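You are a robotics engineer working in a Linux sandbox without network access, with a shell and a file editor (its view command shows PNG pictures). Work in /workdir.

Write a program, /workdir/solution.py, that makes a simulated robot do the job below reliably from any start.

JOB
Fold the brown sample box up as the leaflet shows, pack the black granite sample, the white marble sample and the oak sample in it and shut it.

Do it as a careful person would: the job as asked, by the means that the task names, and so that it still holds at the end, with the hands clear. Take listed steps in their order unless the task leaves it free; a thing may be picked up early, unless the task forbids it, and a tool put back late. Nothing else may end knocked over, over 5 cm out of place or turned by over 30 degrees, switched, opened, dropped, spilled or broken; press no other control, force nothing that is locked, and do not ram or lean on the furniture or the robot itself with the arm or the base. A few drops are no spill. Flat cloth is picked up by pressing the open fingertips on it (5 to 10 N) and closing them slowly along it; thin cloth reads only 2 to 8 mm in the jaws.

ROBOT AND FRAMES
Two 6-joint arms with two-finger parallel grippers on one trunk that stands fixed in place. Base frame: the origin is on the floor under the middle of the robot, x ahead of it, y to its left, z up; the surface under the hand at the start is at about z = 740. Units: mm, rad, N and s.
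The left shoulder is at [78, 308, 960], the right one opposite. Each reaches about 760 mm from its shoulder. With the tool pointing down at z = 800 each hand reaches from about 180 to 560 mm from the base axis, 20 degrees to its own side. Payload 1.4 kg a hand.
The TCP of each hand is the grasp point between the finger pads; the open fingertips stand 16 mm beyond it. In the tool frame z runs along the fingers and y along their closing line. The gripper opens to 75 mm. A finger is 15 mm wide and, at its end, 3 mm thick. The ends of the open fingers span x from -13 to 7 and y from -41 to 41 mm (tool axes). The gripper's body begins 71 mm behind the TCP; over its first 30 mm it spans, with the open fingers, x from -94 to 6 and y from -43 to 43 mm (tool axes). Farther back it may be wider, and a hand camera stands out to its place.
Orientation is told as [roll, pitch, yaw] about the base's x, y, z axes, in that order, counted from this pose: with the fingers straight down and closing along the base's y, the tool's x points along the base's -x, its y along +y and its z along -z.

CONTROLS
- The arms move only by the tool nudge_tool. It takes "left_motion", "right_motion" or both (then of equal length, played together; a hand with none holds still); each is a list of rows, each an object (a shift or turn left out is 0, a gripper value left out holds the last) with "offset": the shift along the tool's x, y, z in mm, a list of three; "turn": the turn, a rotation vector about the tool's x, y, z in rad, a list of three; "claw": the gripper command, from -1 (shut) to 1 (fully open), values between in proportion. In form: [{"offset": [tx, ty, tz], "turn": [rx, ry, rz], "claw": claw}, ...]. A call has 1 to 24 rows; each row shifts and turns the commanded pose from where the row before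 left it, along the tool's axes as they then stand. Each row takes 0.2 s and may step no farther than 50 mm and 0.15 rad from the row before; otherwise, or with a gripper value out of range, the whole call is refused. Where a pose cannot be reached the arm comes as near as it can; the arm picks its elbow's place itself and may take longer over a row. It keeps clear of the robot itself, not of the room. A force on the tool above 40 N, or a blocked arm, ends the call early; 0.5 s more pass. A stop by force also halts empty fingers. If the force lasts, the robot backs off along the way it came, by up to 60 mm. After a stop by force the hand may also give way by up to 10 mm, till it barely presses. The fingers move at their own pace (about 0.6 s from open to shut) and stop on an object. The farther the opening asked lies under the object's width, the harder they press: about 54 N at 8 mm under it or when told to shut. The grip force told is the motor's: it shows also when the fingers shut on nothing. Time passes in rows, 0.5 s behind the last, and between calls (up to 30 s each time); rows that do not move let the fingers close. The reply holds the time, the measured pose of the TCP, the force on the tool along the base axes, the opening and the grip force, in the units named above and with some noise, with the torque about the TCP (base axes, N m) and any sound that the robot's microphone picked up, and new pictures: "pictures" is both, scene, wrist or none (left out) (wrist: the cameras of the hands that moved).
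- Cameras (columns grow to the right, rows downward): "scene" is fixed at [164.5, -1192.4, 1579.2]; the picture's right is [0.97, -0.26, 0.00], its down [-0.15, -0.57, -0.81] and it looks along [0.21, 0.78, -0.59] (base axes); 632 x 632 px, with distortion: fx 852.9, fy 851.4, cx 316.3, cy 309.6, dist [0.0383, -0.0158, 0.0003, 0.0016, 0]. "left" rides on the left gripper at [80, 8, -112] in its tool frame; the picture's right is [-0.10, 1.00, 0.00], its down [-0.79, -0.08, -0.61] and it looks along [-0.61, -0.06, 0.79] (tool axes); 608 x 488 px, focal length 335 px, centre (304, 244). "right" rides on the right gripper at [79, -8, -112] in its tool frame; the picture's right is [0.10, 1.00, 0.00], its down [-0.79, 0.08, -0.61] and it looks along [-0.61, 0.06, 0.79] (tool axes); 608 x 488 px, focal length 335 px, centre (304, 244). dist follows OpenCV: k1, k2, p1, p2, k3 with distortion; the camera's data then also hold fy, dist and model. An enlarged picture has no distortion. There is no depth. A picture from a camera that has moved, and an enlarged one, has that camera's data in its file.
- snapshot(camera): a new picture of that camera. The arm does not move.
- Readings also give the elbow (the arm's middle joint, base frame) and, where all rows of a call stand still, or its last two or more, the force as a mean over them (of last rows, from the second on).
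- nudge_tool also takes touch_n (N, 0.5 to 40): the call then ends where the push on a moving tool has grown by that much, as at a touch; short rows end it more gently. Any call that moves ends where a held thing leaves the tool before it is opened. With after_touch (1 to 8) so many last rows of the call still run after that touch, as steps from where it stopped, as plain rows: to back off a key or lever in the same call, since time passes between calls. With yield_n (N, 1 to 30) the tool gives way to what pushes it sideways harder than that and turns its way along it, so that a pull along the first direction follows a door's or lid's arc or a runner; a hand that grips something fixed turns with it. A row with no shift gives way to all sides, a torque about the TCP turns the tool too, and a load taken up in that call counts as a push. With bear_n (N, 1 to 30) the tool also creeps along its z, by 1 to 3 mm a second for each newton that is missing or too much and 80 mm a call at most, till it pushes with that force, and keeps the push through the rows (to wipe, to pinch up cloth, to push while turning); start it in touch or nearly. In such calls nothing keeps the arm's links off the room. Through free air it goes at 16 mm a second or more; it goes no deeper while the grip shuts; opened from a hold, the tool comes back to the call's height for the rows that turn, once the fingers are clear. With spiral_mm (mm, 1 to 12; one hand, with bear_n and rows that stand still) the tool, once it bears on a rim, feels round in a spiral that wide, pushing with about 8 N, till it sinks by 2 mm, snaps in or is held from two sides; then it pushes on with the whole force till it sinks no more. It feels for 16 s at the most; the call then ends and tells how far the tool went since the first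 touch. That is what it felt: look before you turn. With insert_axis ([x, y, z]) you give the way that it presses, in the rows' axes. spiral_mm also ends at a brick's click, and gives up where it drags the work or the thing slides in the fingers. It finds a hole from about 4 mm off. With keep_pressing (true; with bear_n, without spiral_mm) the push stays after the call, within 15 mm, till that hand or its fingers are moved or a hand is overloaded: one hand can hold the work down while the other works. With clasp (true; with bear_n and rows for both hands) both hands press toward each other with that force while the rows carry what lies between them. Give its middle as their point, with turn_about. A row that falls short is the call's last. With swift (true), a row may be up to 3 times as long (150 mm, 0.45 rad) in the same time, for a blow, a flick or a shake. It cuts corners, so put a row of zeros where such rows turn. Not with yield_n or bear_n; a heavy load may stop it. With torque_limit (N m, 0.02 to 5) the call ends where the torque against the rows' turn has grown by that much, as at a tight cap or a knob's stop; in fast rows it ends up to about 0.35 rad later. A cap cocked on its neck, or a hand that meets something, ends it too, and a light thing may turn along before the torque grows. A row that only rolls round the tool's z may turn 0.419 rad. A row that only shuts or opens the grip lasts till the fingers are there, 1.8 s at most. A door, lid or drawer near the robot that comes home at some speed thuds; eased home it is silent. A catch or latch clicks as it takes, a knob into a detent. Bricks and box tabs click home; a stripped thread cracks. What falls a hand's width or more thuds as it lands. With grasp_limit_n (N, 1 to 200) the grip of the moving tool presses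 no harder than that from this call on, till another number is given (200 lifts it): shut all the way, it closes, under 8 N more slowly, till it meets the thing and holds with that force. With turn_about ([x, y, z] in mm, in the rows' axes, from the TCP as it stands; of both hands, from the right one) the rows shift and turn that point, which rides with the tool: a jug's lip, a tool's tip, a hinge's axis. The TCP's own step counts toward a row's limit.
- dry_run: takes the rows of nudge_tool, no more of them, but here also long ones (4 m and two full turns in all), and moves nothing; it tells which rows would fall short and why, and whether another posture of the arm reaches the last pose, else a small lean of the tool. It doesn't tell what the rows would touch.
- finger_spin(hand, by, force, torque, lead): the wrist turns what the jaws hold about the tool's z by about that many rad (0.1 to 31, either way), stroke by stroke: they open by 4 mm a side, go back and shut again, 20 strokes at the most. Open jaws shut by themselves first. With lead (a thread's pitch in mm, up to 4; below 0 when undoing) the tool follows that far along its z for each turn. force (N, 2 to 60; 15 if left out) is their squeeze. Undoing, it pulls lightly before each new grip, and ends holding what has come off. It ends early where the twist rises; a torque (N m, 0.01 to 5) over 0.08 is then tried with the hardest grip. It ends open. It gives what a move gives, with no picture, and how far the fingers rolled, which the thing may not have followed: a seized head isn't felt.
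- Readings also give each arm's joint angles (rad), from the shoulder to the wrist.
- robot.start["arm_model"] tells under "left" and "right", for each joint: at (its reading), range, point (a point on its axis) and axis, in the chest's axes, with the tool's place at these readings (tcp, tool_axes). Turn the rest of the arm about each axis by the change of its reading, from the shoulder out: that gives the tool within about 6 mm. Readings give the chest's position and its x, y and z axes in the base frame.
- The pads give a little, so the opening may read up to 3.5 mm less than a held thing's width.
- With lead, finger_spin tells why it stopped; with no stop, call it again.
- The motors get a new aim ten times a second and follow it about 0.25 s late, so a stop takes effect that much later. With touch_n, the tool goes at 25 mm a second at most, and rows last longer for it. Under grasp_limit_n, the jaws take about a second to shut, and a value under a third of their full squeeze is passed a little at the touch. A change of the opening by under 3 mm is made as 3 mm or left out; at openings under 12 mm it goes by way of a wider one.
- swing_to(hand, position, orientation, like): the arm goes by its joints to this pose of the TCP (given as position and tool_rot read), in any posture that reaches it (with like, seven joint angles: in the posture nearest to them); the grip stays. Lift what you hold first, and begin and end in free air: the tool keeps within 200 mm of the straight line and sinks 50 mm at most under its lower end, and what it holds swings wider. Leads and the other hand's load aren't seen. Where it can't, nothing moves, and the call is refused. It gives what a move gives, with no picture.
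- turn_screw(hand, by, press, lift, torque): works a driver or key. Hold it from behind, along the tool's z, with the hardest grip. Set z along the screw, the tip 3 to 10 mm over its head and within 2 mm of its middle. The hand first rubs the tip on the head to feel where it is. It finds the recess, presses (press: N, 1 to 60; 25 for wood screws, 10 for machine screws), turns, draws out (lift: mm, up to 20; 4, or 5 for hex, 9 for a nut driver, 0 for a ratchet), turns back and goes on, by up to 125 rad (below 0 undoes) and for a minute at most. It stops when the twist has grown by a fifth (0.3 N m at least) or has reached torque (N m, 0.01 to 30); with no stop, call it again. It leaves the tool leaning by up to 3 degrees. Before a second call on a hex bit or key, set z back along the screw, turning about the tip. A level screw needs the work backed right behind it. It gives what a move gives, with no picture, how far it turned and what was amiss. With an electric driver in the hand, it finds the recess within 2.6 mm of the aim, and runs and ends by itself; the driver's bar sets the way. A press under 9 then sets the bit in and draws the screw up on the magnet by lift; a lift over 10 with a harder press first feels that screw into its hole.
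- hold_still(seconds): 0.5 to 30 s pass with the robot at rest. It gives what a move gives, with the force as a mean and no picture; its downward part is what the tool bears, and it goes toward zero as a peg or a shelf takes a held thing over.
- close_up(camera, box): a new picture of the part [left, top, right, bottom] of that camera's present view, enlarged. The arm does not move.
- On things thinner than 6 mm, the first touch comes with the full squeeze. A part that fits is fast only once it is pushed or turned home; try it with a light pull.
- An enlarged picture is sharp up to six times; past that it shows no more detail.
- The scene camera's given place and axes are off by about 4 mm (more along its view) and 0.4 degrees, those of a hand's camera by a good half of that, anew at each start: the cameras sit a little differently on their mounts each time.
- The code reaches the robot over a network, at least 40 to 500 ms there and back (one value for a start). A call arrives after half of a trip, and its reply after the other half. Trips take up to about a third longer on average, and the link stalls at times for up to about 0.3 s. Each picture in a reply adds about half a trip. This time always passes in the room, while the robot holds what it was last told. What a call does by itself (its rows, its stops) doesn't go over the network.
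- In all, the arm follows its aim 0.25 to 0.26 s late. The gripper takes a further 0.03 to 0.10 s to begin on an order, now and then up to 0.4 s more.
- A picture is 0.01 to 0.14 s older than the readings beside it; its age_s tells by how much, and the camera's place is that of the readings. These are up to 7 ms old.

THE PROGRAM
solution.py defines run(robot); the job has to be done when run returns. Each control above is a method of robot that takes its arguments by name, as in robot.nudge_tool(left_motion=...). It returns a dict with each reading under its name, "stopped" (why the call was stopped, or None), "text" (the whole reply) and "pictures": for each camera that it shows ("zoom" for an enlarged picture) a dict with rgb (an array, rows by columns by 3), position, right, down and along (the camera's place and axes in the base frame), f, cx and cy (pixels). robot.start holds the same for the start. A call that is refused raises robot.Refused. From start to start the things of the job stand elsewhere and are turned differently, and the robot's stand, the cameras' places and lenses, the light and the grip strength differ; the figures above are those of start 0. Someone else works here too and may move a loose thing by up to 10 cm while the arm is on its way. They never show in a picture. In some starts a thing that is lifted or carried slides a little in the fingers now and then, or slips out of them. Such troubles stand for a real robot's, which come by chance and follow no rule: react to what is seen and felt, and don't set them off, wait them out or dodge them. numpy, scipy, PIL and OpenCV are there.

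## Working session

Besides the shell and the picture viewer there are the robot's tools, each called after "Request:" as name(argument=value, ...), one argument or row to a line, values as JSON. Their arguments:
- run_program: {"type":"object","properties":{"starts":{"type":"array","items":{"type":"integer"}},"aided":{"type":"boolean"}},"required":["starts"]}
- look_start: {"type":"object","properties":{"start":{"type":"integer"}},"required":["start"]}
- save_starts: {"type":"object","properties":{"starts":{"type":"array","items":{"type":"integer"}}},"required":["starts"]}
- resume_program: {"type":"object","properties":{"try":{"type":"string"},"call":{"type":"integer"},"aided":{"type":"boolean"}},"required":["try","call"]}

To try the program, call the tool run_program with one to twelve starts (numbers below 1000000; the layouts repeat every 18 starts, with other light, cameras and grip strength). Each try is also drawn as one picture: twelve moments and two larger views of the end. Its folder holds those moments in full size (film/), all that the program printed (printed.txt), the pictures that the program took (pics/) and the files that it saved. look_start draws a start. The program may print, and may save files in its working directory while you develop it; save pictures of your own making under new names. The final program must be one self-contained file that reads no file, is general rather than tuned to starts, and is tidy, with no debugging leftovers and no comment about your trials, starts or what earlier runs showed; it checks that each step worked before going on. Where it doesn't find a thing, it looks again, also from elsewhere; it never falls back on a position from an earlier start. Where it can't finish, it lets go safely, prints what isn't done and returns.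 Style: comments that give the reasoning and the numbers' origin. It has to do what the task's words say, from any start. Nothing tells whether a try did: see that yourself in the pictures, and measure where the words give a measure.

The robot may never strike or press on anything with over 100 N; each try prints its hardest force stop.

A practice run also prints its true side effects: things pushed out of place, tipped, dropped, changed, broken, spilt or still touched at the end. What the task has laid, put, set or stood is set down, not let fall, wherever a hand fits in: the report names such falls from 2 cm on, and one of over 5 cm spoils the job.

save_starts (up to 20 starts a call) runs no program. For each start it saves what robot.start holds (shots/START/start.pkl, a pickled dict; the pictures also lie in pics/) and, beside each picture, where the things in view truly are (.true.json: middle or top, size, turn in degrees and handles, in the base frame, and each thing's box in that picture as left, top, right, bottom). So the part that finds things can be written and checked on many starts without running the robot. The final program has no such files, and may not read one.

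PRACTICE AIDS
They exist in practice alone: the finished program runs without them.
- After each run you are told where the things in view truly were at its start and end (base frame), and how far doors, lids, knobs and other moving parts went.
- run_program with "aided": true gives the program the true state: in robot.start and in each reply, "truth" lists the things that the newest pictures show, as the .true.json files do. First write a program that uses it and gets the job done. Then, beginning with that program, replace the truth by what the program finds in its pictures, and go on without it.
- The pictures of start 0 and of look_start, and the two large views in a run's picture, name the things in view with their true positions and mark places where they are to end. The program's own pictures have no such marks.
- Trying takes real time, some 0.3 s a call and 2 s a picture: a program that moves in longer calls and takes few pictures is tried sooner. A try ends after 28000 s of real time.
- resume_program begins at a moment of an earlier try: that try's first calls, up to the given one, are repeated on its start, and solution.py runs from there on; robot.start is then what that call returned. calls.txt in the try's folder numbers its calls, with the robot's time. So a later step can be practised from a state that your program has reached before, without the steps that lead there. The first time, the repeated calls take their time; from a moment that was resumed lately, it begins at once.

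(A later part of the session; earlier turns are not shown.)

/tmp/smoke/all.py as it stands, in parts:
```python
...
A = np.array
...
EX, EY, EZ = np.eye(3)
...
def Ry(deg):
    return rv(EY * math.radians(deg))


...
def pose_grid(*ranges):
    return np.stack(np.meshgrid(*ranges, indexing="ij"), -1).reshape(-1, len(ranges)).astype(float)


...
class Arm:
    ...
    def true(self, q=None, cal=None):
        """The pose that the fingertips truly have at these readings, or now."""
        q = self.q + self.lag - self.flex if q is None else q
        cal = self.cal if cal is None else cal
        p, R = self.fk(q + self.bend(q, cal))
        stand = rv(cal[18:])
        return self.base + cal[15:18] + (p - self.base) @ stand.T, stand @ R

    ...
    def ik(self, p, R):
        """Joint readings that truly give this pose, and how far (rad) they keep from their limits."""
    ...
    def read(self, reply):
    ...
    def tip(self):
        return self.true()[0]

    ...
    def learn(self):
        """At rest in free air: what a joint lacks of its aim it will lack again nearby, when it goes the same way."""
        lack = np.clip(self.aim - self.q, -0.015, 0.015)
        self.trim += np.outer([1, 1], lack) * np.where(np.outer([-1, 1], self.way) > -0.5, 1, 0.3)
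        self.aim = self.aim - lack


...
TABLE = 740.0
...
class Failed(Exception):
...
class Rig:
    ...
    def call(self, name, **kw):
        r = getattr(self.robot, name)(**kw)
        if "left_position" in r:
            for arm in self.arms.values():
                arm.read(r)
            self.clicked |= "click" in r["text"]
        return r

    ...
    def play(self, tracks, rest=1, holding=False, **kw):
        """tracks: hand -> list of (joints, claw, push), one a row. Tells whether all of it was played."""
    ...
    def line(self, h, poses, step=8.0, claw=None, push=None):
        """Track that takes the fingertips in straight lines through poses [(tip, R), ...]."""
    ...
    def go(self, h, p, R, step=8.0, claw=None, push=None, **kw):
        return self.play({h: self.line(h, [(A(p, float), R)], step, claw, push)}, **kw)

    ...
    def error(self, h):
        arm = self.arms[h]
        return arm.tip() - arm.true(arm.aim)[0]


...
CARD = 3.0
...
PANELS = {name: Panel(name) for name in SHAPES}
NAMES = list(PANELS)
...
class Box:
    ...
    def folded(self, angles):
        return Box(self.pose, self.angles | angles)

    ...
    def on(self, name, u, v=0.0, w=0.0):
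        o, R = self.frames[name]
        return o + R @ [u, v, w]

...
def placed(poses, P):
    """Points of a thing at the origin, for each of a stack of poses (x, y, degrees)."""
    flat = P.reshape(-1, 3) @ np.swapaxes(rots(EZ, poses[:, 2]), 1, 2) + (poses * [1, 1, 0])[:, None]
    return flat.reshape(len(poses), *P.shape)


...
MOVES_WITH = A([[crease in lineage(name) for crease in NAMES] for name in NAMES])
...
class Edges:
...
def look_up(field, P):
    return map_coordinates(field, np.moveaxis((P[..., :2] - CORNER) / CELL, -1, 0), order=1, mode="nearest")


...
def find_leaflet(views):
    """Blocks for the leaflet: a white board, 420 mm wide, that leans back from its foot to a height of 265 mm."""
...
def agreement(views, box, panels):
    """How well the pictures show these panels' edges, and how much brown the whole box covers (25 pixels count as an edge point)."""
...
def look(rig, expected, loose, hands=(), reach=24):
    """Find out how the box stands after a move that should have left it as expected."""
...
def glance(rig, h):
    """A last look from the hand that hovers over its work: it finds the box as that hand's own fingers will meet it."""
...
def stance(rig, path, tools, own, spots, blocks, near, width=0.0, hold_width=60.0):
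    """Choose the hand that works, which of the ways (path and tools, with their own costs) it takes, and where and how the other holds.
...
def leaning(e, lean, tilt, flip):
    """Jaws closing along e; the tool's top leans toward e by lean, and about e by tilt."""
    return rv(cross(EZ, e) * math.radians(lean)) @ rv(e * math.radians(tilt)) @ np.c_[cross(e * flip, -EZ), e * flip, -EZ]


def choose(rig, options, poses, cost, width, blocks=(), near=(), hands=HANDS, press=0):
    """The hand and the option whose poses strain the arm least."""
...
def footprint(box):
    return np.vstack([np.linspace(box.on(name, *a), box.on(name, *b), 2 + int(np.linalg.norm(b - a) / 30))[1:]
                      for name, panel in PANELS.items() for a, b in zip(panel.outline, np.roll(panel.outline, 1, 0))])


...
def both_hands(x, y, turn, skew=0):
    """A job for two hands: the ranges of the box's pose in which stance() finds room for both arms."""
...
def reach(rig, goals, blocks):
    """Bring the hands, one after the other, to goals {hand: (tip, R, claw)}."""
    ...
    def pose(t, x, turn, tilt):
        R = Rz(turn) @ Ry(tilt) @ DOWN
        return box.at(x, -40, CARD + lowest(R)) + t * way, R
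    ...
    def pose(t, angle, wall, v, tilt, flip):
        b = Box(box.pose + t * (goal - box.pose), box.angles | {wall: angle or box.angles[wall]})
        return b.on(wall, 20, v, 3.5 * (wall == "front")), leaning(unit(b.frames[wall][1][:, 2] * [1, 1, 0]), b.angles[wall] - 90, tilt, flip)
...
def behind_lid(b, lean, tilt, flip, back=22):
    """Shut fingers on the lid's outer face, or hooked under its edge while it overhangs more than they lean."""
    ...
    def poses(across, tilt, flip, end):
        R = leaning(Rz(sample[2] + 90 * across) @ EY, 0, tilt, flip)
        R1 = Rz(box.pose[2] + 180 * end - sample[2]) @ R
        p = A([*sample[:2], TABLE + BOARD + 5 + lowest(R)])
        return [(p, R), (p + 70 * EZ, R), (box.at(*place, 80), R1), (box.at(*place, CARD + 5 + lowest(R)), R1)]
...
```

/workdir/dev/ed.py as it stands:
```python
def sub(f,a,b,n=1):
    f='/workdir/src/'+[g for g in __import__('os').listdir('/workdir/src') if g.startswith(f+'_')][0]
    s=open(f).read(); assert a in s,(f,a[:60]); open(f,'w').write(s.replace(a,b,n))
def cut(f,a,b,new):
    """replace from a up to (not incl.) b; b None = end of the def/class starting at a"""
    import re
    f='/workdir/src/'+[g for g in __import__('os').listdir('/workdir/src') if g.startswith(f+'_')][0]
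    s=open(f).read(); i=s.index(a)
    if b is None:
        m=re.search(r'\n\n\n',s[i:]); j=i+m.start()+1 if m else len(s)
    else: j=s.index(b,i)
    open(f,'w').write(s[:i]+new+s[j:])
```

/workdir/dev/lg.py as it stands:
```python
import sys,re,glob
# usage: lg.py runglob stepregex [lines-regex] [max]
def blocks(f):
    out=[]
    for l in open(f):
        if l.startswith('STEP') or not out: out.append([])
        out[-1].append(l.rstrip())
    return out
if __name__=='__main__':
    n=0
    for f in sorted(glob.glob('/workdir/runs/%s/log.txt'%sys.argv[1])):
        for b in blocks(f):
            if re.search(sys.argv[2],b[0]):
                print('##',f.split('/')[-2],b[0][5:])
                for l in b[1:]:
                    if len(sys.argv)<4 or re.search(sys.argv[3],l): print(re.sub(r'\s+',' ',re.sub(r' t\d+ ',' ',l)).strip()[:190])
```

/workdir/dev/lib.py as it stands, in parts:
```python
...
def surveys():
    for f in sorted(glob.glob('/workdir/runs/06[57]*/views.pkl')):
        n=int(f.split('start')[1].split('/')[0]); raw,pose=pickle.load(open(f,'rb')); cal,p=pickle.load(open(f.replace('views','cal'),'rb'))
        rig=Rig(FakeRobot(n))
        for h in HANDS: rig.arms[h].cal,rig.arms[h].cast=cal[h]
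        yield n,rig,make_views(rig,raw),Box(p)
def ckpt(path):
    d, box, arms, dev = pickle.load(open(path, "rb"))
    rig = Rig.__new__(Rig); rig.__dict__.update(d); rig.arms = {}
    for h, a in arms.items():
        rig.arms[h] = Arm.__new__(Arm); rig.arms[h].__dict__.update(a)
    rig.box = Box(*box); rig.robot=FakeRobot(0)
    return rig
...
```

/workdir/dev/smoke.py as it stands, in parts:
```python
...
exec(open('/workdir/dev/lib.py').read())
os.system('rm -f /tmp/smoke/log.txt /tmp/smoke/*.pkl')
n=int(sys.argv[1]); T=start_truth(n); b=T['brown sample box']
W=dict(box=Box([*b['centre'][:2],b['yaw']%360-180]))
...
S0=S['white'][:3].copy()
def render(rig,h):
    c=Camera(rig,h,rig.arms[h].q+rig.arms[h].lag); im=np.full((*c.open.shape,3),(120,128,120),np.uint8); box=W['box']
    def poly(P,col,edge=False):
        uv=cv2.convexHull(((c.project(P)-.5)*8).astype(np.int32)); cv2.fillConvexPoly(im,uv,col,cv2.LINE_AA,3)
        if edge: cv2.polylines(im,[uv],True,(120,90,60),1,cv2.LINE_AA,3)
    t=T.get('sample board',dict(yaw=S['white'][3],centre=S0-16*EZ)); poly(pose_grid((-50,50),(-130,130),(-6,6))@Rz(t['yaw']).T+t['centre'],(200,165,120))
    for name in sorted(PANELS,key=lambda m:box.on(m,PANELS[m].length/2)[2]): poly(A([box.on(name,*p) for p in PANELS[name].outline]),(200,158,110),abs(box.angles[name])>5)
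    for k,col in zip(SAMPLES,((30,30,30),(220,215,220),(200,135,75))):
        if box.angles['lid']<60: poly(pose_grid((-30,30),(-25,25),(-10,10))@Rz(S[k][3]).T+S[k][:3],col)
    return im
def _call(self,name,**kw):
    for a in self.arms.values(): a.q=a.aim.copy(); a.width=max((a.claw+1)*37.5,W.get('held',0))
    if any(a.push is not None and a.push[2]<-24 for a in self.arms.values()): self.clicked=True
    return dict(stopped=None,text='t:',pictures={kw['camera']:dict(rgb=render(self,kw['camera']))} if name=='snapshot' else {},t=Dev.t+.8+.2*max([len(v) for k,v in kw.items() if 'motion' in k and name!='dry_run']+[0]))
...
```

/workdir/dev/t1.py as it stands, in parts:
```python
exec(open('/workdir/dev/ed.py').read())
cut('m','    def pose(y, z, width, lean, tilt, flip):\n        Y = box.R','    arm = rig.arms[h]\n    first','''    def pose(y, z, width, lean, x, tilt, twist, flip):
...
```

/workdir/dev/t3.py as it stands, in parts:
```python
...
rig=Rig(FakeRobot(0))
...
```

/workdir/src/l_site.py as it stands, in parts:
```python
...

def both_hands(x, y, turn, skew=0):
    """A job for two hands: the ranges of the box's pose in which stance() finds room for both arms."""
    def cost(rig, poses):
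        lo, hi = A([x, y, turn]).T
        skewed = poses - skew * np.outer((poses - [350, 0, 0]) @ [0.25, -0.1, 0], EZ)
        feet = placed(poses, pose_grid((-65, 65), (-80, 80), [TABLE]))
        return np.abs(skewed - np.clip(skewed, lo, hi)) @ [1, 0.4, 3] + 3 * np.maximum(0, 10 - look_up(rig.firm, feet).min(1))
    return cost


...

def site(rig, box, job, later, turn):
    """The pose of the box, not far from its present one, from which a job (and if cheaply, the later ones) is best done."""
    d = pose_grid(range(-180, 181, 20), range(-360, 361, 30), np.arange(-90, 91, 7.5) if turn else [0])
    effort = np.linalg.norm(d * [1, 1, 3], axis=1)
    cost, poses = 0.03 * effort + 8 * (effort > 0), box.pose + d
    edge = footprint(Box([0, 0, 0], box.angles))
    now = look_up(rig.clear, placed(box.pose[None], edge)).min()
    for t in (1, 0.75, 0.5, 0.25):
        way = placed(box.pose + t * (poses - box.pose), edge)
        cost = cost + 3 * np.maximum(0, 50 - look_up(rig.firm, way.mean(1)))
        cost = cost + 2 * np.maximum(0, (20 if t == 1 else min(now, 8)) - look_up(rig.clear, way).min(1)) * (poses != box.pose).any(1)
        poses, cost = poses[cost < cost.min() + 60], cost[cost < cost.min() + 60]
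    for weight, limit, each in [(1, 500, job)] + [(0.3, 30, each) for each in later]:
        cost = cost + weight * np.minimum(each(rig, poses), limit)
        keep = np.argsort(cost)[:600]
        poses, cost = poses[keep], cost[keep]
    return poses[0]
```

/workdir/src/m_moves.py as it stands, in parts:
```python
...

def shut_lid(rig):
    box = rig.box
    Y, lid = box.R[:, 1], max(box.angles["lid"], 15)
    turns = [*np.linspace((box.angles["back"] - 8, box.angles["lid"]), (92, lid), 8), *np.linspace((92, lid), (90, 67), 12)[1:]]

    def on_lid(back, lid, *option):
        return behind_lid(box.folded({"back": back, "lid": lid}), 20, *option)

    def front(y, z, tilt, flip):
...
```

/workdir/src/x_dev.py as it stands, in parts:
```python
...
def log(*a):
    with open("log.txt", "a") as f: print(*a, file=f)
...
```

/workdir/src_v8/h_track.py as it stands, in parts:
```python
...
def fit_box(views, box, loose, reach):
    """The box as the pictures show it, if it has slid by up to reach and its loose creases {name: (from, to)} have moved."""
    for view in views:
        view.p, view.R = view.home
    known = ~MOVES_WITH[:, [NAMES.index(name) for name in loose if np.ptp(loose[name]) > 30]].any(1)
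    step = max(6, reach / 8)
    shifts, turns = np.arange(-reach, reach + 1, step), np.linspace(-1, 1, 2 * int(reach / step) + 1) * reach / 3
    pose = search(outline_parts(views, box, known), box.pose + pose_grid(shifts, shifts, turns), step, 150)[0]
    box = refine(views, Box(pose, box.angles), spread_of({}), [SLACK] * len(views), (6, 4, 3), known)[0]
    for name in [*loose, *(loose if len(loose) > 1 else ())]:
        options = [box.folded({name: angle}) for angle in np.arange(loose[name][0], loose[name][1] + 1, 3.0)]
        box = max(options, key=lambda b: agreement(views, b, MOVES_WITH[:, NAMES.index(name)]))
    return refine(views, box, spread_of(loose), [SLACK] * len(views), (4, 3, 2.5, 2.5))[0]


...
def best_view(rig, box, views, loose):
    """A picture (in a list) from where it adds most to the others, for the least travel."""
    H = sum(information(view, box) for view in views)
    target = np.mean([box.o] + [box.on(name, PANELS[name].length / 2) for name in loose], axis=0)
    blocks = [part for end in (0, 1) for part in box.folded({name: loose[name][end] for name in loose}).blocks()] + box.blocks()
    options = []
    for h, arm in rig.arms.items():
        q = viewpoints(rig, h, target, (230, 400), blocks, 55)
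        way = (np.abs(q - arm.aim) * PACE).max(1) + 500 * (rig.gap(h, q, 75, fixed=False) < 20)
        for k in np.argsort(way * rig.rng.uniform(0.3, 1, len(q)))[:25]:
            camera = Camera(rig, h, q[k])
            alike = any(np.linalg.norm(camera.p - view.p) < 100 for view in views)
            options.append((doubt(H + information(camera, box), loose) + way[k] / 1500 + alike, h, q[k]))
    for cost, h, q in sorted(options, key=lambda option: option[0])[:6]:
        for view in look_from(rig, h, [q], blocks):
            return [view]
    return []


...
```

```bash
cd /workdir && ls runs | tail -30 | tr '\n' ' '; echo; tail -32 runs/061_start16/printed.txt | cut -c1-220; echo; tail -12 runs/060_start16/printed.txt | cut -c1-220; python3 dev/lg.py '068_start21' '^STEP (lid|back)' | cut -c1-200 | head -90
```

```text
056_start16 057_start16 058_start16 059_start16 060_start16 061_start16 062_start16 063_start14 063_start16 063_start17 065_start18 065_start21 065_start23 065_start26 065_start27 065_start32 065_start34 065_start35 066_start32 067_start18 067_start21 067_start23 067_start26 067_start27 068_start19 068_start21 068_start27 068_start28 068_start34 068_start35 
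far wing r 0 (0, 0, 1, -44) w61 g0 u-13 l-4 a[92]|w46 g11 u-6 l-3 a[92]|w6 g0 u-8 l43 a[92]| 0.2 [ 4.  -1.   1.3]
far wing r 0 (0, 0, 1, -44) w62 g0 u-18 l-5 a[92]|w48 g8 u-8 l-3 a[92]|w8 g0 u-10 l43 a[92]| 0.3 [4.  0.  1.1]
far wing r 0 (0, 0, 1, -44) w62 g0 u-19 l-5 a[92]|w42 g7 u-4 l-3 a[92, 2]|w7 g0 u-5 l43 a[92, 5]| 5.4 [6.  0.  2.2]
far wing r 0 (0, 0, 1, -44) w62 g0 u-14 l-4 a[92, 5]|w46 g7 u-5 l-3 a[92, 6]|w6 g0 u-6 l43 a[92, 7]| 7.3 [7.  0.  2.2]
near wing r 20 (0, 0, 1, -34) w61 g0 u-8 l-3 a[]|w46 g11 u-3 l-2 a[]|w6 g0 u-2 l32 a[1]| 1.3 [-4.   0.  -0.5]
near wing r 20 (0, 0, 1, -34) w62 g0 u-8 l-3 a[1]|w45 g14 u-4 l-3 a[2]|w35 g11 u2 l36 a[40]| 16.6 [-1.   0.  -0.3]
near wing r 20 (0, 0, 1, -34) w75 g0 u-22 l-1 a[17]|w58 g9 u-19 l-1 a[18]|w43 g5 u-16 l35 a[71]| 34.2 [ 0.  1. -0.]
near wing r 20 (0, 0, -1, -34) w74 g0 u-28 l-1 a[34]|w58 g4 u-25 l-0 a[39]|w20 g2 u-25 l33 a[129]|w14 g1 u-23 l33 a[142]| 84.1 [-2.  -2.  -0.5]
site [408.4 -11.7   1.4] [348.4 -11.7   8.9] 10 [0, 0]
carry left 0 ('near side', -30, 0, 1) 2.5 [ 6.  3. -0.]
stance right 35 [ 5.  16.4 12.7]
{'front': 89, 'top': 88, 'inner': 92, 'flap': 94, 'far side': 89, 'far front ear': 90, 'far wing': 7, 'near side': 89, 'near front ear': 90, 'near wing': 84} 2.5
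{'front': 89, 'top': 88, 'inner': 92, 'lid': 13, 'flap': 49, 'far side': 89, 'far front ear': 90, 'far back ear': 85, 'near side': 89, 'near front ear': 90, 'near wing': 84} 2.5
{'front': 89, 'top': 88, 'inner': 92, 'lid': 16, 'flap': 50, 'far side': 89, 'far front ear': 90, 'far wing': 7, 'near side': 89, 'near front ear': 90, 'near wing': 84}
 [354.4  -8.7   8.8] {'front': 89, 'top': 88, 'inner': 92, 'lid': 4, 'flap': 50, 'far side': 89, 'far front ear': 90, 'far back ear': 85, 'far wing': 7, 'near side': 89, 'near front ear': 90, 'near back ear': 86, 'near w
pack left 0 (0, 0, 1, 0) 49.5
pack left 0 (0, 0, 1, 0) 49.5
pack left 0 (0, 0, 1, 0) 49.0
 [354.4  -8.7   8.8] {'front': 89, 'top': 88, 'inner': 92, 'back': 40, 'lid': 4, 'flap': 50, 'far side': 89, 'far front ear': 90, 'far back ear': 85, 'far wing': 7, 'near side': 89, 'near front ear': 90, 'near back ear':
CHECKPOINT f 394
shut 0 (0, -1) 0 (0, 1)
held [87.2, 66.8, 49.5] [  0.7 -32.7  75.4] [ -2.5 111.2  56.6] [352.0, -12.0, 741.0]
in [88.4, 63.6, 58.7] [  1.  -31.9  77. ] [ 0.6 86.5 54.2] [352.0, -12.0, 741.0]
1.5 [85.3, 75.8, 60.9] [  1.6 -32.6  68. ] [-1.3 87.9 46.7] [352.0, -12.0, 741.0]
4.7 [85.3, 75.9, 61.1] [  1.6 -32.6  68. ] [-1.  87.3 46.7] [352.0, -12.0, 741.0]
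7.7 [85.9, 80.5, 112.4] [  1.9 -33.7  63.4] [ 0.2 59.2 55.9] [353.0, -15.0, 741.0]
down [86.1, 82.0, 111.0] [  1.9 -33.4  61.9] [ 0.2 59.  51.7] [353.0, -15.0, 741.0]
off [86.9, 88.3, 89.9] [  2.1 -31.8  55.5] [-2.8 88.1 63.9] [353.0, -15.0, 741.0]
press [None, 91.9, 87.6] [-0.9 49.7 52.7] [ -0.9 131.4  87.1] [353.0, -15.0, 741.0]
free [None, 85.2, 91.7] [  0.3  50.4 169.9] [ -0.9 131.4  87.1] [353.0, -15.0, 741.0]
later [None, 85.2, 91.7] [ -2.8  48.5 169.7] [ -0.9 131.4  87.2] [353.0, -15.0, 741.0]
544.0124735832214 4.891186278 [ 2.4  3.3  0.8 -1. ]

 [330.4 -71.7  19.3] {'front': 89, 'top': 88, 'inner': 92, 'back': 13, 'flap': 96, 'far side': 89, 'far front ear': 90, 'far back ear': 85, 'far wing': 97, 'near side': 89, 'near front ear': 90, 'near back ear': 86, 'nea
CHECKPOINT g 375
shut right 3 (38, 10, -1)
{'back': 90, 'lid': 44, 'flap': 96, 'far wing': 97, 'near wing': 85} [-1.5 -5.2 -1.8]
{'lid': 56, 'flap': 96, 'far wing': 97, 'near wing': 87} [-1.5 -4.9 -1.8]
{'lid': 66, 'flap': 96, 'far wing': 97, 'near wing': 87} [-1.4 -5.3  0.3]
{'lid': 78, 'flap': 97, 'far wing': 97, 'near wing': 87} [-1.4 -5.2  0.2]
{'lid': 90, 'flap': 97, 'far wing': 96, 'near wing': 88} [-1.2 -5.1 -0.7]
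4 {'lid': 92, 'flap': 97, 'far wing': 96, 'near wing': 88} [-1.  -4.9 -5.1]
9 {'lid': 92, 'flap': 97, 'far wing': 96, 'near wing': 88} [-1.2 -5.  -5.5]
 [330.4 -69.7  19.8] {'front': 89, 'top': 88, 'inner': 92, 'back': 13, 'lid': 52, 'flap': 97, 'far side': 89, 'far front ear': 90, 'far back ear': 85, 'far wing': 96, 'near side': 89, 'near front ear': 90, 'near back ear
600.3467183113098 4.895701216 [ 2.4  3.3  0.8 -1. ]
## 068_start21 back wall call 547 t1026
stance right 36
549 l(14,206,115.7) e(14,199,39) w60.0 g0 F-0
550 l(-1,9,76.9) e(-2,2,1) w60.0 g0 F1
552 r(-6,-313,69.1) e(-5,-2,-5) w49.6 g0 F1
553 swing
554 r(0,-313,71.9) e(0,-3,-2) w49.6 g0 F-3
glance r [-0.7 -1.1 0.1] 0.96
556 l(0,8,12.3) e(-1,-0,-1) w60.0 g0 F2
557 l(1,8,5.0) e(0,-0,3) w60.0 g0 F5
558 l(2,9,4.9) e(0,1,1) w59.9 g0 F12
559 r(-6,-310,16.8) e(-6,0,-1) w49.6 g0 F3
560 r(-1,-289,14.6) e(-1,-0,1) w2.9 g13 F-1 flap60
561 r(-1,-278,17.7) e(-1,3,2) w2.7 g12 F5 flap93
562 r(-2,-192,174.8) e(-2,1,-4) w2.7 g12 F-4 back33 lid26 flap44 fbe84
563 r(-4,-275,80.2) e(-4,-0,-3) w2.7 g12 F2 back12 lid9 flap50 fbe82
564 r(-2,-273,80.7) e(-2,2,-2) w45.3 g0 F2
565 r(-1,-287,122.9) e(6,1,3) w45.3 g0 F-2
566 r(-1,-113,176.1) e(-1,-73,3) w0.0 g40 F-1 back59 lid29 fbe87 nbe87
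567 r(-0,-51,171.6) e(-0,-11,-1) w0.0 g40 F0 back78 flap44 fbe89 nbe89
568 r(1,-234,98.4) e(-3,-1,-3) w0.0 g40 F3 back35 lid12 fbe84 nbe84
569 r(9,-282,108.4) e(4,-4,-3) w0.0 g40 F0
570 l(3,6,75.4) e(1,-2,0) w60.0 g0 F-3
573 r(-35,-253,168.7) e(-2,-1,-4) w75.0 g0 F2
look 574 lr [0.86, 0.99] [364.9 21.2 1.4] back35 lid12 flap45 | err [ 1.7 -0.3 -0.4] fbe-3 cpu0.7
## 068_start21 lid call 611 t1162
choose right 0 (0, -1)
choose left 0 (0, 1)
613 l(2,133,89.8) e(2,-0,-1) w0.0 g44 F-1
615 r(0,-276,117.7) e(0,-1,1) w0.0 g39 F-0
glance l [0.2 0.9 0.2] 0.98
617 r(-2,35,104.3) e(-2,-3,1) w0.0 g38 F3 back90 lid63
618 l(4,109,78.2) e(4,1,-1) w0.0 g44 F1 r(-2,-33,72.8) e(-2,5,2) w0.0 g38 F0 back88 lid64 fbe90 nbe90
619 l(-1,74,60.5) e(-1,5,-2) w0.0 g44 F0 r(-3,-32,74.6) e(0,1,2) w0.0 g39 F2 back90 lid61 flap83
620 l(-1,73,60.5) e(-1,4,-2) w0.0 g44 F1 flap85
621 l(-1,72,60.4) e(-1,3,-2) w0.0 g43 F1
622 l(-1,70,60.4) e(-1,1,-2) w0.0 g44 F0 lid60 flap90
623 l(0,68,45.5) e(0,-1,-5) w0.0 g44 F-1 r(-3,-33,69.2) e(-3,1,11) w0.0 g39 F17 back85 lid72 flap91
624 l(-0,100,56.9) e(-0,9,-6) w0.0 g44 F-4 back86 lid78 flap27 box(-1,3,0)^0
625 l(1,133,88.9) e(1,0,-2) w0.0 g44 F-2 back87 lid89 flap33 box(-1,3,0)^0
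626 r(1,48,55.7) e(1,-1,6) w0.0 g39 F5 back90 lid86 flap38 box(-1,3,0)^0
627 r(1,49,54.0) e(1,-1,4) w0.0 g39 F7 flap29 box(-1,3,0)^0
628 r(3,51,148.3) e(3,1,-2) w0.0 g38 F-3 back79 lid60 flap41 box(-1,3,0)^0
632 l(-81,356,160.8) e(4,-5,1) w0.0 g44 F0 flap44 box(-1,3,0)^0
634 r(-81,20,144.8) e(1,10,1) w74.9 g0 F2 flap61 nw94 box(-53,-48,13)^0
637 r(-118,11,258.0) e(1,2,4) w75.0 g0 F-3 lid50 flap51 nbe86 box(-53,-48,13)^0
640 r(-38,-84,251.6) e(-1,1,-2) w75.0 g0 F4 back50 fbe86 box(-53,-48,13)^0
643 r(-102,-153,290.5) e(-1,2,-1) w75.0 g0 F3 box(-53,-48,13)^0
look 644 lrrrrr [0.05, 0.09, 0.44, 0.82, 0.85, 0.5] [316.6 -27.2 15. ] lid86 back91 flap98 | err [3.4 0.3 0.2] back41 lid36 flap47 fbe-5 cpu11.7
## 068_start21 lid call 644 t1224
choose right 0 (0, -1)
choose left 0 (0, 1)
646 l(-1,132,90.8) e(-1,-1,-0) w0.0 g44 F3 box(-3,1,-0)^0
648 r(-0,-155,180.4) e(-0,0,-4) w0.0 g44 F-1 box(-3,1,-0)^0
glance l [-1.5 -0.1 -0.4] 0.99
650 r(-1,24,132.7) e(-1,-14,30) w0.0 g44 F13 back68 lid59 nbe100 nw92 box(1,58,-1)^0
651 l(-3,109,78.8) e(-3,1,-0) w0.0 g44 F1 r(-1,-37,72.2) e(-1,1,2) w0.0 g44 F3 back65 flap66 fbe88 nbe88 box(2,83,-2)^0
652 l(6,56,71.6) e(6,-13,9) w0.0 g44 F5 r(-1,-36,71.9) e(-0,1,-0) w0.0 g44 F-2 back36 lid77 flap89 fbe84 nbe84 box(2,83,-2)^0
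653 l(7,52,65.0) e(7,-17,14) w0.0 g44 F6 r(-1,-38,42.7) e(-1,-4,-16) w0.0 g44 F3 flap102 box(2,83,-2)^0
654 l(-5,87,62.4) e(-5,-4,-0) w0.0 g44 F-3 back44 lid52 fbe85 nbe85 box(2,83,-2)^0
655 l(-1,129,92.7) e(-1,-4,2) w0.0 g44 F-1 box(2,83,-2)^0
656 r(-2,29,73.2) e(-2,-20,23) w0.0 g44 F18 back76 lid56 flap64 fbe88 nbe88 box(-0,98,0)^0
657 r(-2,30,72.4) e(-2,-20,22) w0.0 g44 F22 back74 lid59 flap59 box(-0,98,0)^0
658 r(8,43,147.1) e(9,-6,-3) w0.0 g44 F-3 back62 lid54 flap57 box(0,99,0)^0
662 l(61,404,158.7) e(1,-2,-1) w0.0 g44 F-4 fbe87 nbe87 box(0,99,0)^0
664 r(-110,15,173.8) e(3,3,0) w74.7 g0 F1 back51 lid51 box(-10,109,-4)^0
667 r(-88,34,255.2) e(-0,-1,-0) w74.7 g0 F-2 box(-10,109,-4)^0
670 r(-67,79,227.0) e(-0,-1,-2) w74.7 g0 F-3 box(-10,109,-4)^0
673 r(-22,53,248.8) e(0,-1,0) w74.7 g0 F-4 box(-10,109,-4)^0
look 674 lrrrrr [0.16, 0.29, 0.4, 0.51, 0.54, 0.69] [280.8 76.1 10.9] lid29 back69 flap74 | err [2.7 0.6 0.1] back18 lid-22 flap17 nw3 cpu11.4
Traceback (most recent call last):
File "solution.py", line 1875, in dev_run
work(rig)
~~~~^^^^^
File "solution.py", line 1731, in work
raise Failed(steps[0][0])
<run_path>.Failed: lid

END real 2913 sim 1288 cpu 70
```

```bash
cd /workdir && cat > /tmp/e2.py <<'EOF'
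exec(open('/workdir/dev/ed.py').read())
cut('l','def both_hands','def site','''def both_hands(x, y, turn, skew=(0, 0)):
    """A job for two hands: the ranges of the box's pose in which stance() finds room for both arms."""
    def cost(rig, poses):
        lo, hi = A([x, y, turn]).T
        skewed = poses - np.outer((poses[:, :2] - [350, 0]) @ skew, EZ)
        feet = placed(poses, pose_grid((-65, 65), (-80, 80), [TABLE]))
        return (np.abs(skewed - np.clip(skewed, lo, hi)) @ [1, 1, 3] + 0.07 * np.maximum(0, -80 - poses[:, 1])
                + 3 * np.maximum(0, 10 - look_up(rig.firm, feet).min(1)))
    return cost


EARS_JOB = both_hands((350, 400), (-205, 30), (-11, -4), (0, 0.035))
ROLL_JOB = both_hands((300, 415), (-200, 60), (6, 14), (0.1, -0.03))
LID_JOB = both_hands((320, 430), (-200, 75), (0, 12))


''')
cut('m','def shut_lid',None,'''# How far the lid is still open (degrees) and how far its flap is folded, while the left hand tucks it in.
TUCK = A([(19, 45), (21, 70), (23, 100), (17, 105)], float)


def shut_lid(rig):
    box = rig.box
    Y, lid = box.R[:, 1], np.clip(box.angles["lid"], 15, 50)
    turns = [*np.linspace((box.angles["back"] - 8, box.angles["lid"]), (92, lid), 8), *np.linspace((92, lid), (90, 90 - TUCK[0, 0]), 12)[1:]]

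    def on_lid(back, lid, *option):
        return behind_lid(box.folded({"back": back, "lid": lid}), 30, *option, np.interp(back + lid, [100, 125], [22, 58]))

    def on_flap(rise, flap, tilt, flip):
        R = leaning(Y, 18, tilt, flip)
        edge = box.folded({"back": 90, "lid": 90 - rise, "flap": flap}).on("flap", PANELS["flap"].length, 0, -CARD / 2)
        return edge + 14 * R[:, 2] + 42 * flip * R[:, 1], R
    options = [(tilt, flip) for tilt in (-20, -10, 0, 10, 20) for flip in (1, -1)]
    cost, h, option, q = choose(rig, options, lambda *o: [on_lid(*turn, *o) for turn in [*turns[::6], (90, 90)]],
                                lambda tilt, flip: 0.3 * abs(tilt), 0, hands=["right"])
    cost, g, tuck, q = choose(rig, options, lambda *o: [on_flap(*k, *o) for k in TUCK], lambda tilt, flip: 0.5 * abs(tilt), 75, hands=["left"])
    arm, mate = rig.arms[h], rig.arms[g]
    (p, R), (pf, Rf) = on_lid(*turns[0], *option), on_flap(*TUCK[0], *tuck)
    reach(rig, {g: (pf + 25 * Y + 15 * EZ, Rf, 1), h: (p - 40 * Y + 20 * EZ, R, -1)}, box.blocks())
    box = glance(rig, g)
    rig.play({h: rig.line(h, [(p, R)], step=15) + [(arm.ik(*on_lid(*turn, *option))[0], -1, None) for turn in turns]})
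    if rig.error(h)[2] > 12:
        raise Failed("the lid doesn't come down")
    arm.learn()
    rig.go(g, on_flap(*TUCK[0], *tuck)[0] + 10 * Y, Rf)
    mate.learn()

    def together(first, last, n, push):
        way = np.linspace(first, last, n + 1)[1:]
        rig.play({g: [(mate.ik(*on_flap(*k, *tuck))[0], 1, -push * Y) for k in way],
                  h: [(arm.ik(*on_lid(90, 90 - k[0], *option))[0], -1, 1.5 * Y - EZ) for k in way]})
    push = 2.0
    together(TUCK[0], TUCK[1], 5, push)
    together(TUCK[1], TUCK[2], 6, push)
    for attempt in range(4):
        lack = rig.error(g) @ Y
        if lack < 2:
            break
        push += min(0.15 * lack, 1.5)
        together(TUCK[2], TUCK[2], 2, push)
    together(TUCK[2], TUCK[3], 5, push)
    for press in (3, 6, 9, 12):
        rig.play({h: [(arm.ik(*on_lid(90, 76 + press / 3, *option))[0], -1, 2 * Y - press * EZ)]}, rest=2)
        if arm.tip()[2] < on_lid(90, 80, *option)[0][2]:
            break
    p, R = mate.true()
    rig.play({g: rig.line(g, [(p - 40 * R[:, 2] + 4 * Y, R)], step=6) + [(mate.ik(p - 45 * R[:, 2] + 30 * Y, R)[0], 1, None)],
              h: [(arm.ik(*on_lid(90, lid, *option))[0], -1, 2 * Y - 5 * EZ) for lid in np.linspace(82, 92, 8)]})
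    rig.call("hold_still", seconds=12)
    p, R = arm.true(arm.aim)
    rig.play({h: rig.line(h, [(p + 30 * EZ, R)], step=5) + [(arm.ik(*on_lid(90, lid, *option))[0], -1, None) for lid in range(65, -1, -13)]})
    rig.go(h, *on_lid(50, 20, *option), step=25)
    box = look(rig, box.folded({"back": 88, "lid": 90, "flap": 90}), {"back": (30, 93), "lid": (30, 105), "flap": (24, 105)}, [g])
    if box.angles["back"] > 78 and box.angles["back"] + box.angles["lid"] > 175:
        rig.done.add("lid")
''')
sub('h','''    for name in [*loose, *(loose if len(loose) > 1 else ())]:
        options = [box.folded({name: angle}) for angle in np.arange(loose[name][0], loose[name][1] + 1, 3.0)]
        box = max(options, key=lambda b: agreement(views, b, MOVES_WITH[:, NAMES.index(name)]))
''','''    wide = [name for name in loose if np.ptp(loose[name]) > 30]
    chained = [(PANELS[name].parent, name) for name in wide if PANELS[name].parent in wide]
    for names in chained + [(name,) for name in loose] * min(2, len(loose)):
        angles = pose_grid(*(np.arange(loose[name][0], loose[name][1] + 1, 3 if len(names) == 1 else 7) for name in names))
        box = max((box.folded(dict(zip(names, each))) for each in angles), key=lambda b: agreement(views, b, MOVES_WITH[:, NAMES.index(names[0])]))
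''')
sub('h','''    blocks = [part for end in (0, 1) for part in box.folded({name: loose[name][end] for name in loose}).blocks()] + box.blocks()
''','''    still = [name for name, moves in zip(NAMES, MOVES_WITH[:, [NAMES.index(name) for name in loose]].any(1)) if not moves]
    blocks = box.blocks() + [part for t in np.linspace(0, 1, 5)
                             for part in box.folded({name: np.interp(t, (0, 1), loose[name]) for name in loose}).blocks(still)]
''')
EOF
python3 /tmp/e2.py; sed -i 's/a.push\[2\]<-24/a.push[2]<-23 and a.claw<-.9/' dev/smoke.py; export OMP_NUM_THREADS=1; (python3 dev/smoke.py 8; grep -v '^     [0-9]' /tmp/smoke/log.txt | cut -c1-170 | grep -v glance | tail -120)
```

```text
DONE
  cal 20 llrrrlllllrrrrr [ 302.4 -207.9  -33.9] [0. 0. 0.]
  cal 20 llrrrrllllllrrrrrr [ 302.5 -207.8  -33.9] [0. 0. 0.]
  sample black [265.5  82.8  93.5] []
  sample white [352.2  85.5  86.5] []
  sample oak [437.6  86.9  93.5] []
STEP far side call 73 t139
    choose right 0 [  0.   0.  -1. -44.]
  look 87 rl [0.99, 0.95] [ 303.6 -208.7  -34.1] fs15 | err None  cpu0.5
STEP far side call 87 t170
    choose right 0 [  0.   0.  -1. -44.]
  look 101 rr [0.99, 0.99] [ 304.  -209.3  -34.2] fs44 | err None  cpu0.4
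STEP far side call 101 t194
    choose right 0 [  0.   0.  -1. -44.]
  look 113 rr [0.96, 0.97] [ 303.9 -209.1  -34.4] fs83 | err None  cpu0.5
STEP near side call 113 t213
  site [ 303.9 -209.1  -34.4] [ 343.9 -269.1  -34.4] [113, 0] [125, 0, 226]
    choose right 0 ('far side', -30, 0, 1)
  look 125 rr [0.98, 0.99] [ 343.5 -270.7  -34.5] fs79 | err None  cpu0.4
STEP near side call 125 t232
    choose right 2 [-15.   0.   1. -44.]
  look 137 rr [0.98, 0.99] [ 342.1 -269.5  -34.2] ns14 | err None  cpu0.4
STEP near side call 137 t252
    choose right 2 [-15.   0.   1. -44.]
  look 149 rr [0.98, 0.99] [ 341.7 -269.8  -34.2] ns41 | err None  cpu0.5
STEP near side call 149 t273
    choose right 0 [  0.   0.   1. -44.]
  look 161 rr [0.97, 0.97] [ 341.3 -272.   -33.8] ns83 | err None  cpu0.5
STEP far back ear call 161 t293
  site [ 341.3 -272.   -33.8] [ 361.3 -182.   -11.3] [129, 7] [500, 79, 0]
    choose right 0 ('near side', -30, 0, -1)
  look 173 rr [0.97, 0.98] [ 360.7 -183.5  -11.3] ns80 | err None  cpu0.4
STEP far back ear call 173 t311
    stance right 48
  look 194 lrl [0.84, 0.99, 0.94] [ 360.6 -182.7  -11.3] fs75 fbe85 | err None  cpu0.8
STEP near back ear call 194 t358
    stance right 189
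  look 212 lrr [0.89, 0.96, 0.99] [ 357.5 -182.3  -11.2] ns74 nbe86 | err None  cpu0.8
STEP far front ear call 212 t393
    stance left 592
  look 230 lrl [0.88, 0.99, 0.94] [ 359.3 -181.4  -11.3] fs75 ffe86 | err None  cpu0.8
STEP near front ear call 230 t426
    stance left 157
  look 249 lrl [0.99, 0.98, 0.99] [ 358.8 -181.3  -11. ] ns74 nfe85 | err None  cpu0.8
STEP top call 249 t465
  site [ 358.8 -181.3  -11. ] [ 358.8 -301.3  -11. ] [500, 0] [198, 0, 3]
    choose right 0 ('far side', -30, 0, 1)
  look 263 rr [0.99, 0.98] [ 359.1 -302.1  -11. ] fs79 | err None  cpu0.4
STEP top call 263 t491
    choose right 11 [ 15. -10.   1. -44.]
  look 275 rr [0.94, 0.99] [ 359.  -300.2  -10.9] top16 | err None  cpu0.4
STEP upright near side call 275 t513
  site [ 359.  -300.2  -10.9] [ 339.  -180.2   11.6] [196, 7] [0, 0, 0]
    choose right 0 ('near side', 30, 0, -1)
  look 287 rr [0.97, 0.93] [ 339.2 -179.2   11.7] ns79 | err None  cpu0.4
STEP front wall call 287 t535
    stance left 136
  look 327 lrlrlr [0.91, 0.97, 1.0, 0.97, 0.99, 0.94] [ 339.8 -178.2   11.6]  | err None  cpu2.3
STEP far wing call 327 t612
    choose right 0 [  0.   0.   1. -44.]
  look 339 rl [0.98, 0.98] [ 338.6 -179.3   11.8] fw13 | err None  cpu0.4
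STEP far wing call 339 t633
    choose right 0 [  0.   0.   1. -44.]
  look 355 rr [0.96, 0.99] [ 340.  -178.6   11.6] fw38 | err None  cpu0.5
STEP far wing call 355 t665
    choose right 0 [  0.   0.   1. -44.]
  look 367 rr [0.99, 0.98] [ 340.9 -178.8   11.3] fw82 | err None  cpu0.5
STEP far wing call 367 t684
    choose right 0 [  0.   0.   1. -44.]
  look 381 rr [0.95, 0.99] [ 343.6 -177.7   11.4] fw87 | err None  cpu0.5
STEP near wing call 381 t707
    choose right 3 [-15.   0.  -1. -44.]
  look 393 rr [0.98, 0.99] [ 339.7 -177.2   11.3] nw15 | err None  cpu0.4
STEP near wing call 393 t729
    choose right 7 [-15.   5.  -1. -44.]
  look 405 rr [0.98, 0.98] [ 339.  -176.4   11.3] nw43 | err None  cpu0.5
STEP near wing call 405 t750
    choose right 9 [  0.  10.  -1. -44.]
  look 417 rr [0.98, 0.98] [ 339.7 -175.6   11.2] nw83 | err None  cpu0.5
STEP near wing call 417 t770
    choose right 6 [-15.   5.   1. -44.]
  look 432 rr [0.99, 0.99] [ 338.6 -176.9   11.2] nw85 | err None  cpu0.5
STEP flap call 432 t802
    choose right 6 [-15.   5.  -1. -44.]
  look 444 rr [0.99, 0.92] [ 339.5 -177.3   11.2] flap13 | err None  cpu0.4
STEP flap call 444 t825
    choose right 6 [-15.   5.  -1. -44.]
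  look 456 rr [0.99, 0.98] [ 338.8 -178.1   11.2] flap40 | err None  cpu0.5
STEP back wall call 456 t844
  site [ 338.8 -178.1   11.2] [ 278.8 -118.1   11.2] [507, 67] [23, 23, 23]
    choose right 29 ('far side', -30, 0, -1)
  look 477 rrrrr [0.99, 0.61, 0.99, 0.99, 0.99] [ 280.1 -116.6   11. ]  | err None  cpu1.9
STEP back wall call 477 t876
  site [ 280.1 -116.6   11. ] [ 280.1 -116.6   11. ] [77, 77] [35, 35, 35]
    stance right 87
  look 504 lr [0.98, 0.94] [ 279.8 -119.3   11.1] back36 lid9 flap52 | err None  cpu0.9
STEP black sample call 504 t937
    choose left 5 (0, -10, -1, 0)
  sample black [265.5  85.5  97. ] []
STEP white sample call 516 t960
    choose right 240 (1, 40, -1, 1)
  sample white [352.2  85.5  86.5] []
STEP oak sample call 531 t995
    choose right 608 (1, 40, -1, 1)
  sample oak [437.6  86.9  90. ] []
STEP lid call 543 t1018
    choose right 0 (0, -1)
    choose left 6 (0, 1)
  look 566 ll [0.99, 0.97] [ 278.9 -118.6   11.4] back89 lid88 flap90 | err None  cpu1.8
DONE
END real 45 sim 1071 cpu 44
```

```bash
cd /workdir && export OMP_NUM_THREADS=1; cat > dev/t3.py <<'EOF'
exec(open('/workdir/dev/lib.py').read())
rig=ckpt('/tmp/smoke/c0212.pkl')
if isinstance(rig,tuple): rig=rig[0]
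print(rig.blocks)
for n,rig,views,box in surveys():
    b=find_leaflet(views); print(n,box.pose,[ (c,np.degrees(np.arctan2(-R[0,1],R[1,1])), c-R@[150,0,-50]) for c,h,R in b])
for f in sorted(glob.glob('/workdir/runs/068*')):
    rig=ckpt(sorted(glob.glob(f+'/c*.pkl'))[0])
    if isinstance(rig,tuple): rig=rig[0]
    print(f[-2:],rig.box.pose,[ (np.degrees(np.arctan2(-R[0,1],R[1,1])).round(), c-R@[150,0,-50]) for c,h,R in rig.blocks])
EOF
python3 dev/t3.py; sed -n 40,70p dev/lib.py
```

```text
[(array([447.3, 147.3, 852.9]), array([150., 210.,  50.]), array([[ 0.4,  0.1, -0.9],
       [-0. ,  1. ,  0.1],
       [ 0.9,  0. ,  0.4]]))]
32 [500.9 -70.2 -12.6] [(array([822.9, -82. , 852.9]), np.float64(6.991), array([713. , -95.5, 740. ]))]
35 [ 483.6 -124.4    8.1] [(array([ 791.3, -115.7,  852.9]), np.float64(-5.014000000000001), array([ 681., -106.,  740.]))]
18 [ 437.6 -248.3  -30.9] [(array([ 777.3, -226.8,  852.9]), np.float64(5.013), array([ 667. , -236.5,  740. ]))]
21 [353.7   4.1 -10.3] [(array([706.1,  20.1, 852.9]), np.float64(-7.995000000000002), array([596.5,  35.5, 740. ]))]
23 [281.4 -98.4 -35.4] [(array([ 602.8, -223.4,  852.9]), np.float64(4.987), array([ 492.5, -233. ,  740. ]))]
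26 [ 302.1 -204.7  -33.4] [(array([ 608.9, -259.8,  852.9]), np.float64(-16.992), array([ 503. , -227.5,  740. ]))]
19 [ 387.7 -176.4   30.9] [(np.float64(-2.0), array([ 663.5, -183.5,  740. ]))]
21 [353.2   4.5 -10.2] [(np.float64(-7.0), array([596.5,  33.5, 740. ]))]
27 [ 286.2 -130.6  -11.1] [(np.float64(-20.0), array([ 520.5, -206.5,  740. ]))]
28 [ 372.7 -167.    -5.8] [(np.float64(-0.0), array([ 626.5, -144.5,  740. ]))]
34 [401.4 -40.5  16.8] [(np.float64(6.0), array([639., -51., 740.]))]
35 [ 484.5 -123.2    8.3] [(np.float64(-5.0), array([ 683., -104.,  740.]))]
    rig.box = Box(*box); rig.robot=FakeRobot(0)
    return rig
def kept(path):
    d=pickle.load(open(path,'rb')); c=sorted(glob.glob(os.path.dirname(path)+'/c*.pkl'))
    rig=ckpt(c[0]) if c else Rig(FakeRobot(int(path.split('start')[1].split('/')[0])))
    for h in HANDS: rig.arms[h].cal,rig.arms[h].cast=d['cal'][h]
    return rig,make_views(rig,d['views']),d
def runs(pat): return sorted(glob.glob('/workdir/runs/'+pat))
```

```bash
cd /workdir && export OMP_NUM_THREADS=1; python3 - <<'EOF'
s=open('dev/smoke.py').read()
s=s.replace("def render(rig,h):","FOOT=A([footprint(W['box'])[:,0].max()+38,W['box'].pose[1]-20,740])\ndef render(rig,h):")
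s=s.replace("    t=T.get('sample board'","""    for y in range(-210,210,30):
        for u in range(0,280,40):
            P=FOOT+pose_grid((u,u+41),(y,y+31),[0])@Ry(-64).T
            if ((P-c.p)@c.R[:,2]).min()>30: poly(P,(235,230,235))
    t=T.get('sample board'""")
s=s.replace("os.system('rm -f /tmp/smoke/log.txt /tmp/smoke/*.pkl')","os.makedirs(sys.argv[1],exist_ok=True); os.chdir(sys.argv[1]); os.system('rm -f log.txt *.pkl')")
open('dev/smoke.py','w').write(s)
EOF
cat > dev/sm.sh <<'EOF'
#!/bin/bash
# smoke several layouts, two at a time; show sites and dear choices
cd /workdir; export OMP_NUM_THREADS=1
echo $@ | tr ' ' '\n' | xargs -P2 -I{} python3 dev/smoke.py {} >/dev/null
for n in $@; do echo "== $n"; awk '/^STEP/{s=$2" "$3" "$4} /site|FAILED|Error|END/{print s":"$0} /stance|choose/{if($3>30)print s":"$0}' /tmp/smoke/$n/log.txt | sed 's/  */ /g; s/ call.*: / : /' | cut -c1-150; done
EOF
chmod +x dev/sm.sh; time dev/sm.sh 8 7
```

```text
== 8
near side : site [ 303.3 -209.2 -34.5] [ 363.3 -209.2 -12. ] [125, 0] [13, 0, 95]
far back ear: site [ 362. -212.5 -11.4] [ 362. -182.5 -11.4] [17, 7] [0, 79, 0]
upright far side: site [ 362.7 -181.2 -11.4] [ 322.7 -181.2 11.1] [79, 7] [6, 0, 0]
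upright near side: choose right 324 ('near side', 30, 0, 1)
front wall : stance left 42
far wing : site [ 325.1 -179.6 11.3] [ 285.1 -179.6 18.8] [11, 0] [0, 0, 562]
back wall : site [ 283.5 -178.1 17.5] [323.5 -88.1 2.5] [560, 11] [10, 10, 10]
back wall : site [322.9 -87.2 2.6] [322.9 -87.2 2.6] [11, 11] [10, 10, 10]
lid call 611:END real 50 sim 1168 cpu 49
== 7
near side : site [ 280.7 -181.8 -43.3] [ 280.7 -271.8 -88.3] [376, 0] [353, 0, 391]
far back ear: site [ 277.6 -271.7 -87.7] [ 337.6 -211.7 -12.7] [354, 28] [0, 92, 0]
far back ear: site [ 334.2 -211.6 -13.1] [ 334.2 -211.6 -13.1] [32, 32] [0, 92, 0]
near back ear: site [ 334.8 -212.2 -12.5] [ 334.8 -212.2 -12.5] [32, 32] [0, 92, 0]
near back ear: stance right 31
far front ear: site [ 332.8 -210.4 -12.3] [ 332.8 -210.4 -12.3] [32, 32] [0, 88, 0]
near front ear: site [ 332.8 -211.2 -12.4] [ 332.8 -211.2 -12.4] [33, 33] [0, 89, 0]
near front ear: stance left 33
upright far side: site [ 331.8 -210.1 -12.3] [ 291.8 -210.1 10.2] [87, 27] [0, 23, 0]
upright near side: site [ 292. -209.6 10.3] [ 292. -209.6 10.3] [27, 27] [0, 22, 0]
upright near side: choose right 435 ('near side', -30, 0, -1)
front wall : site [ 291. -210.4 10.3] [ 291. -210.4 10.3] [29, 29] [0, 24, 0]
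front wall : stance left 53
near wing : site [ 294.4 -208.4 10.4] [ 294.4 -208.4 17.9] [17, 0] [0, 561, 500]
back wall : site [ 291.8 -211.2 17.5] [ 311.8 -121.2 -5. ] [565, 48] [22, 22, 22]
back wall : site [ 313.2 -118.8 -4.9] [ 313.2 -118.8 -4.9] [45, 45] [21, 21, 21]
back wall : stance right 32
lid call 541:END real 50 sim 1038 cpu 49
real	0m50.984s
user	1m35.242s
sys	0m2.965s
```

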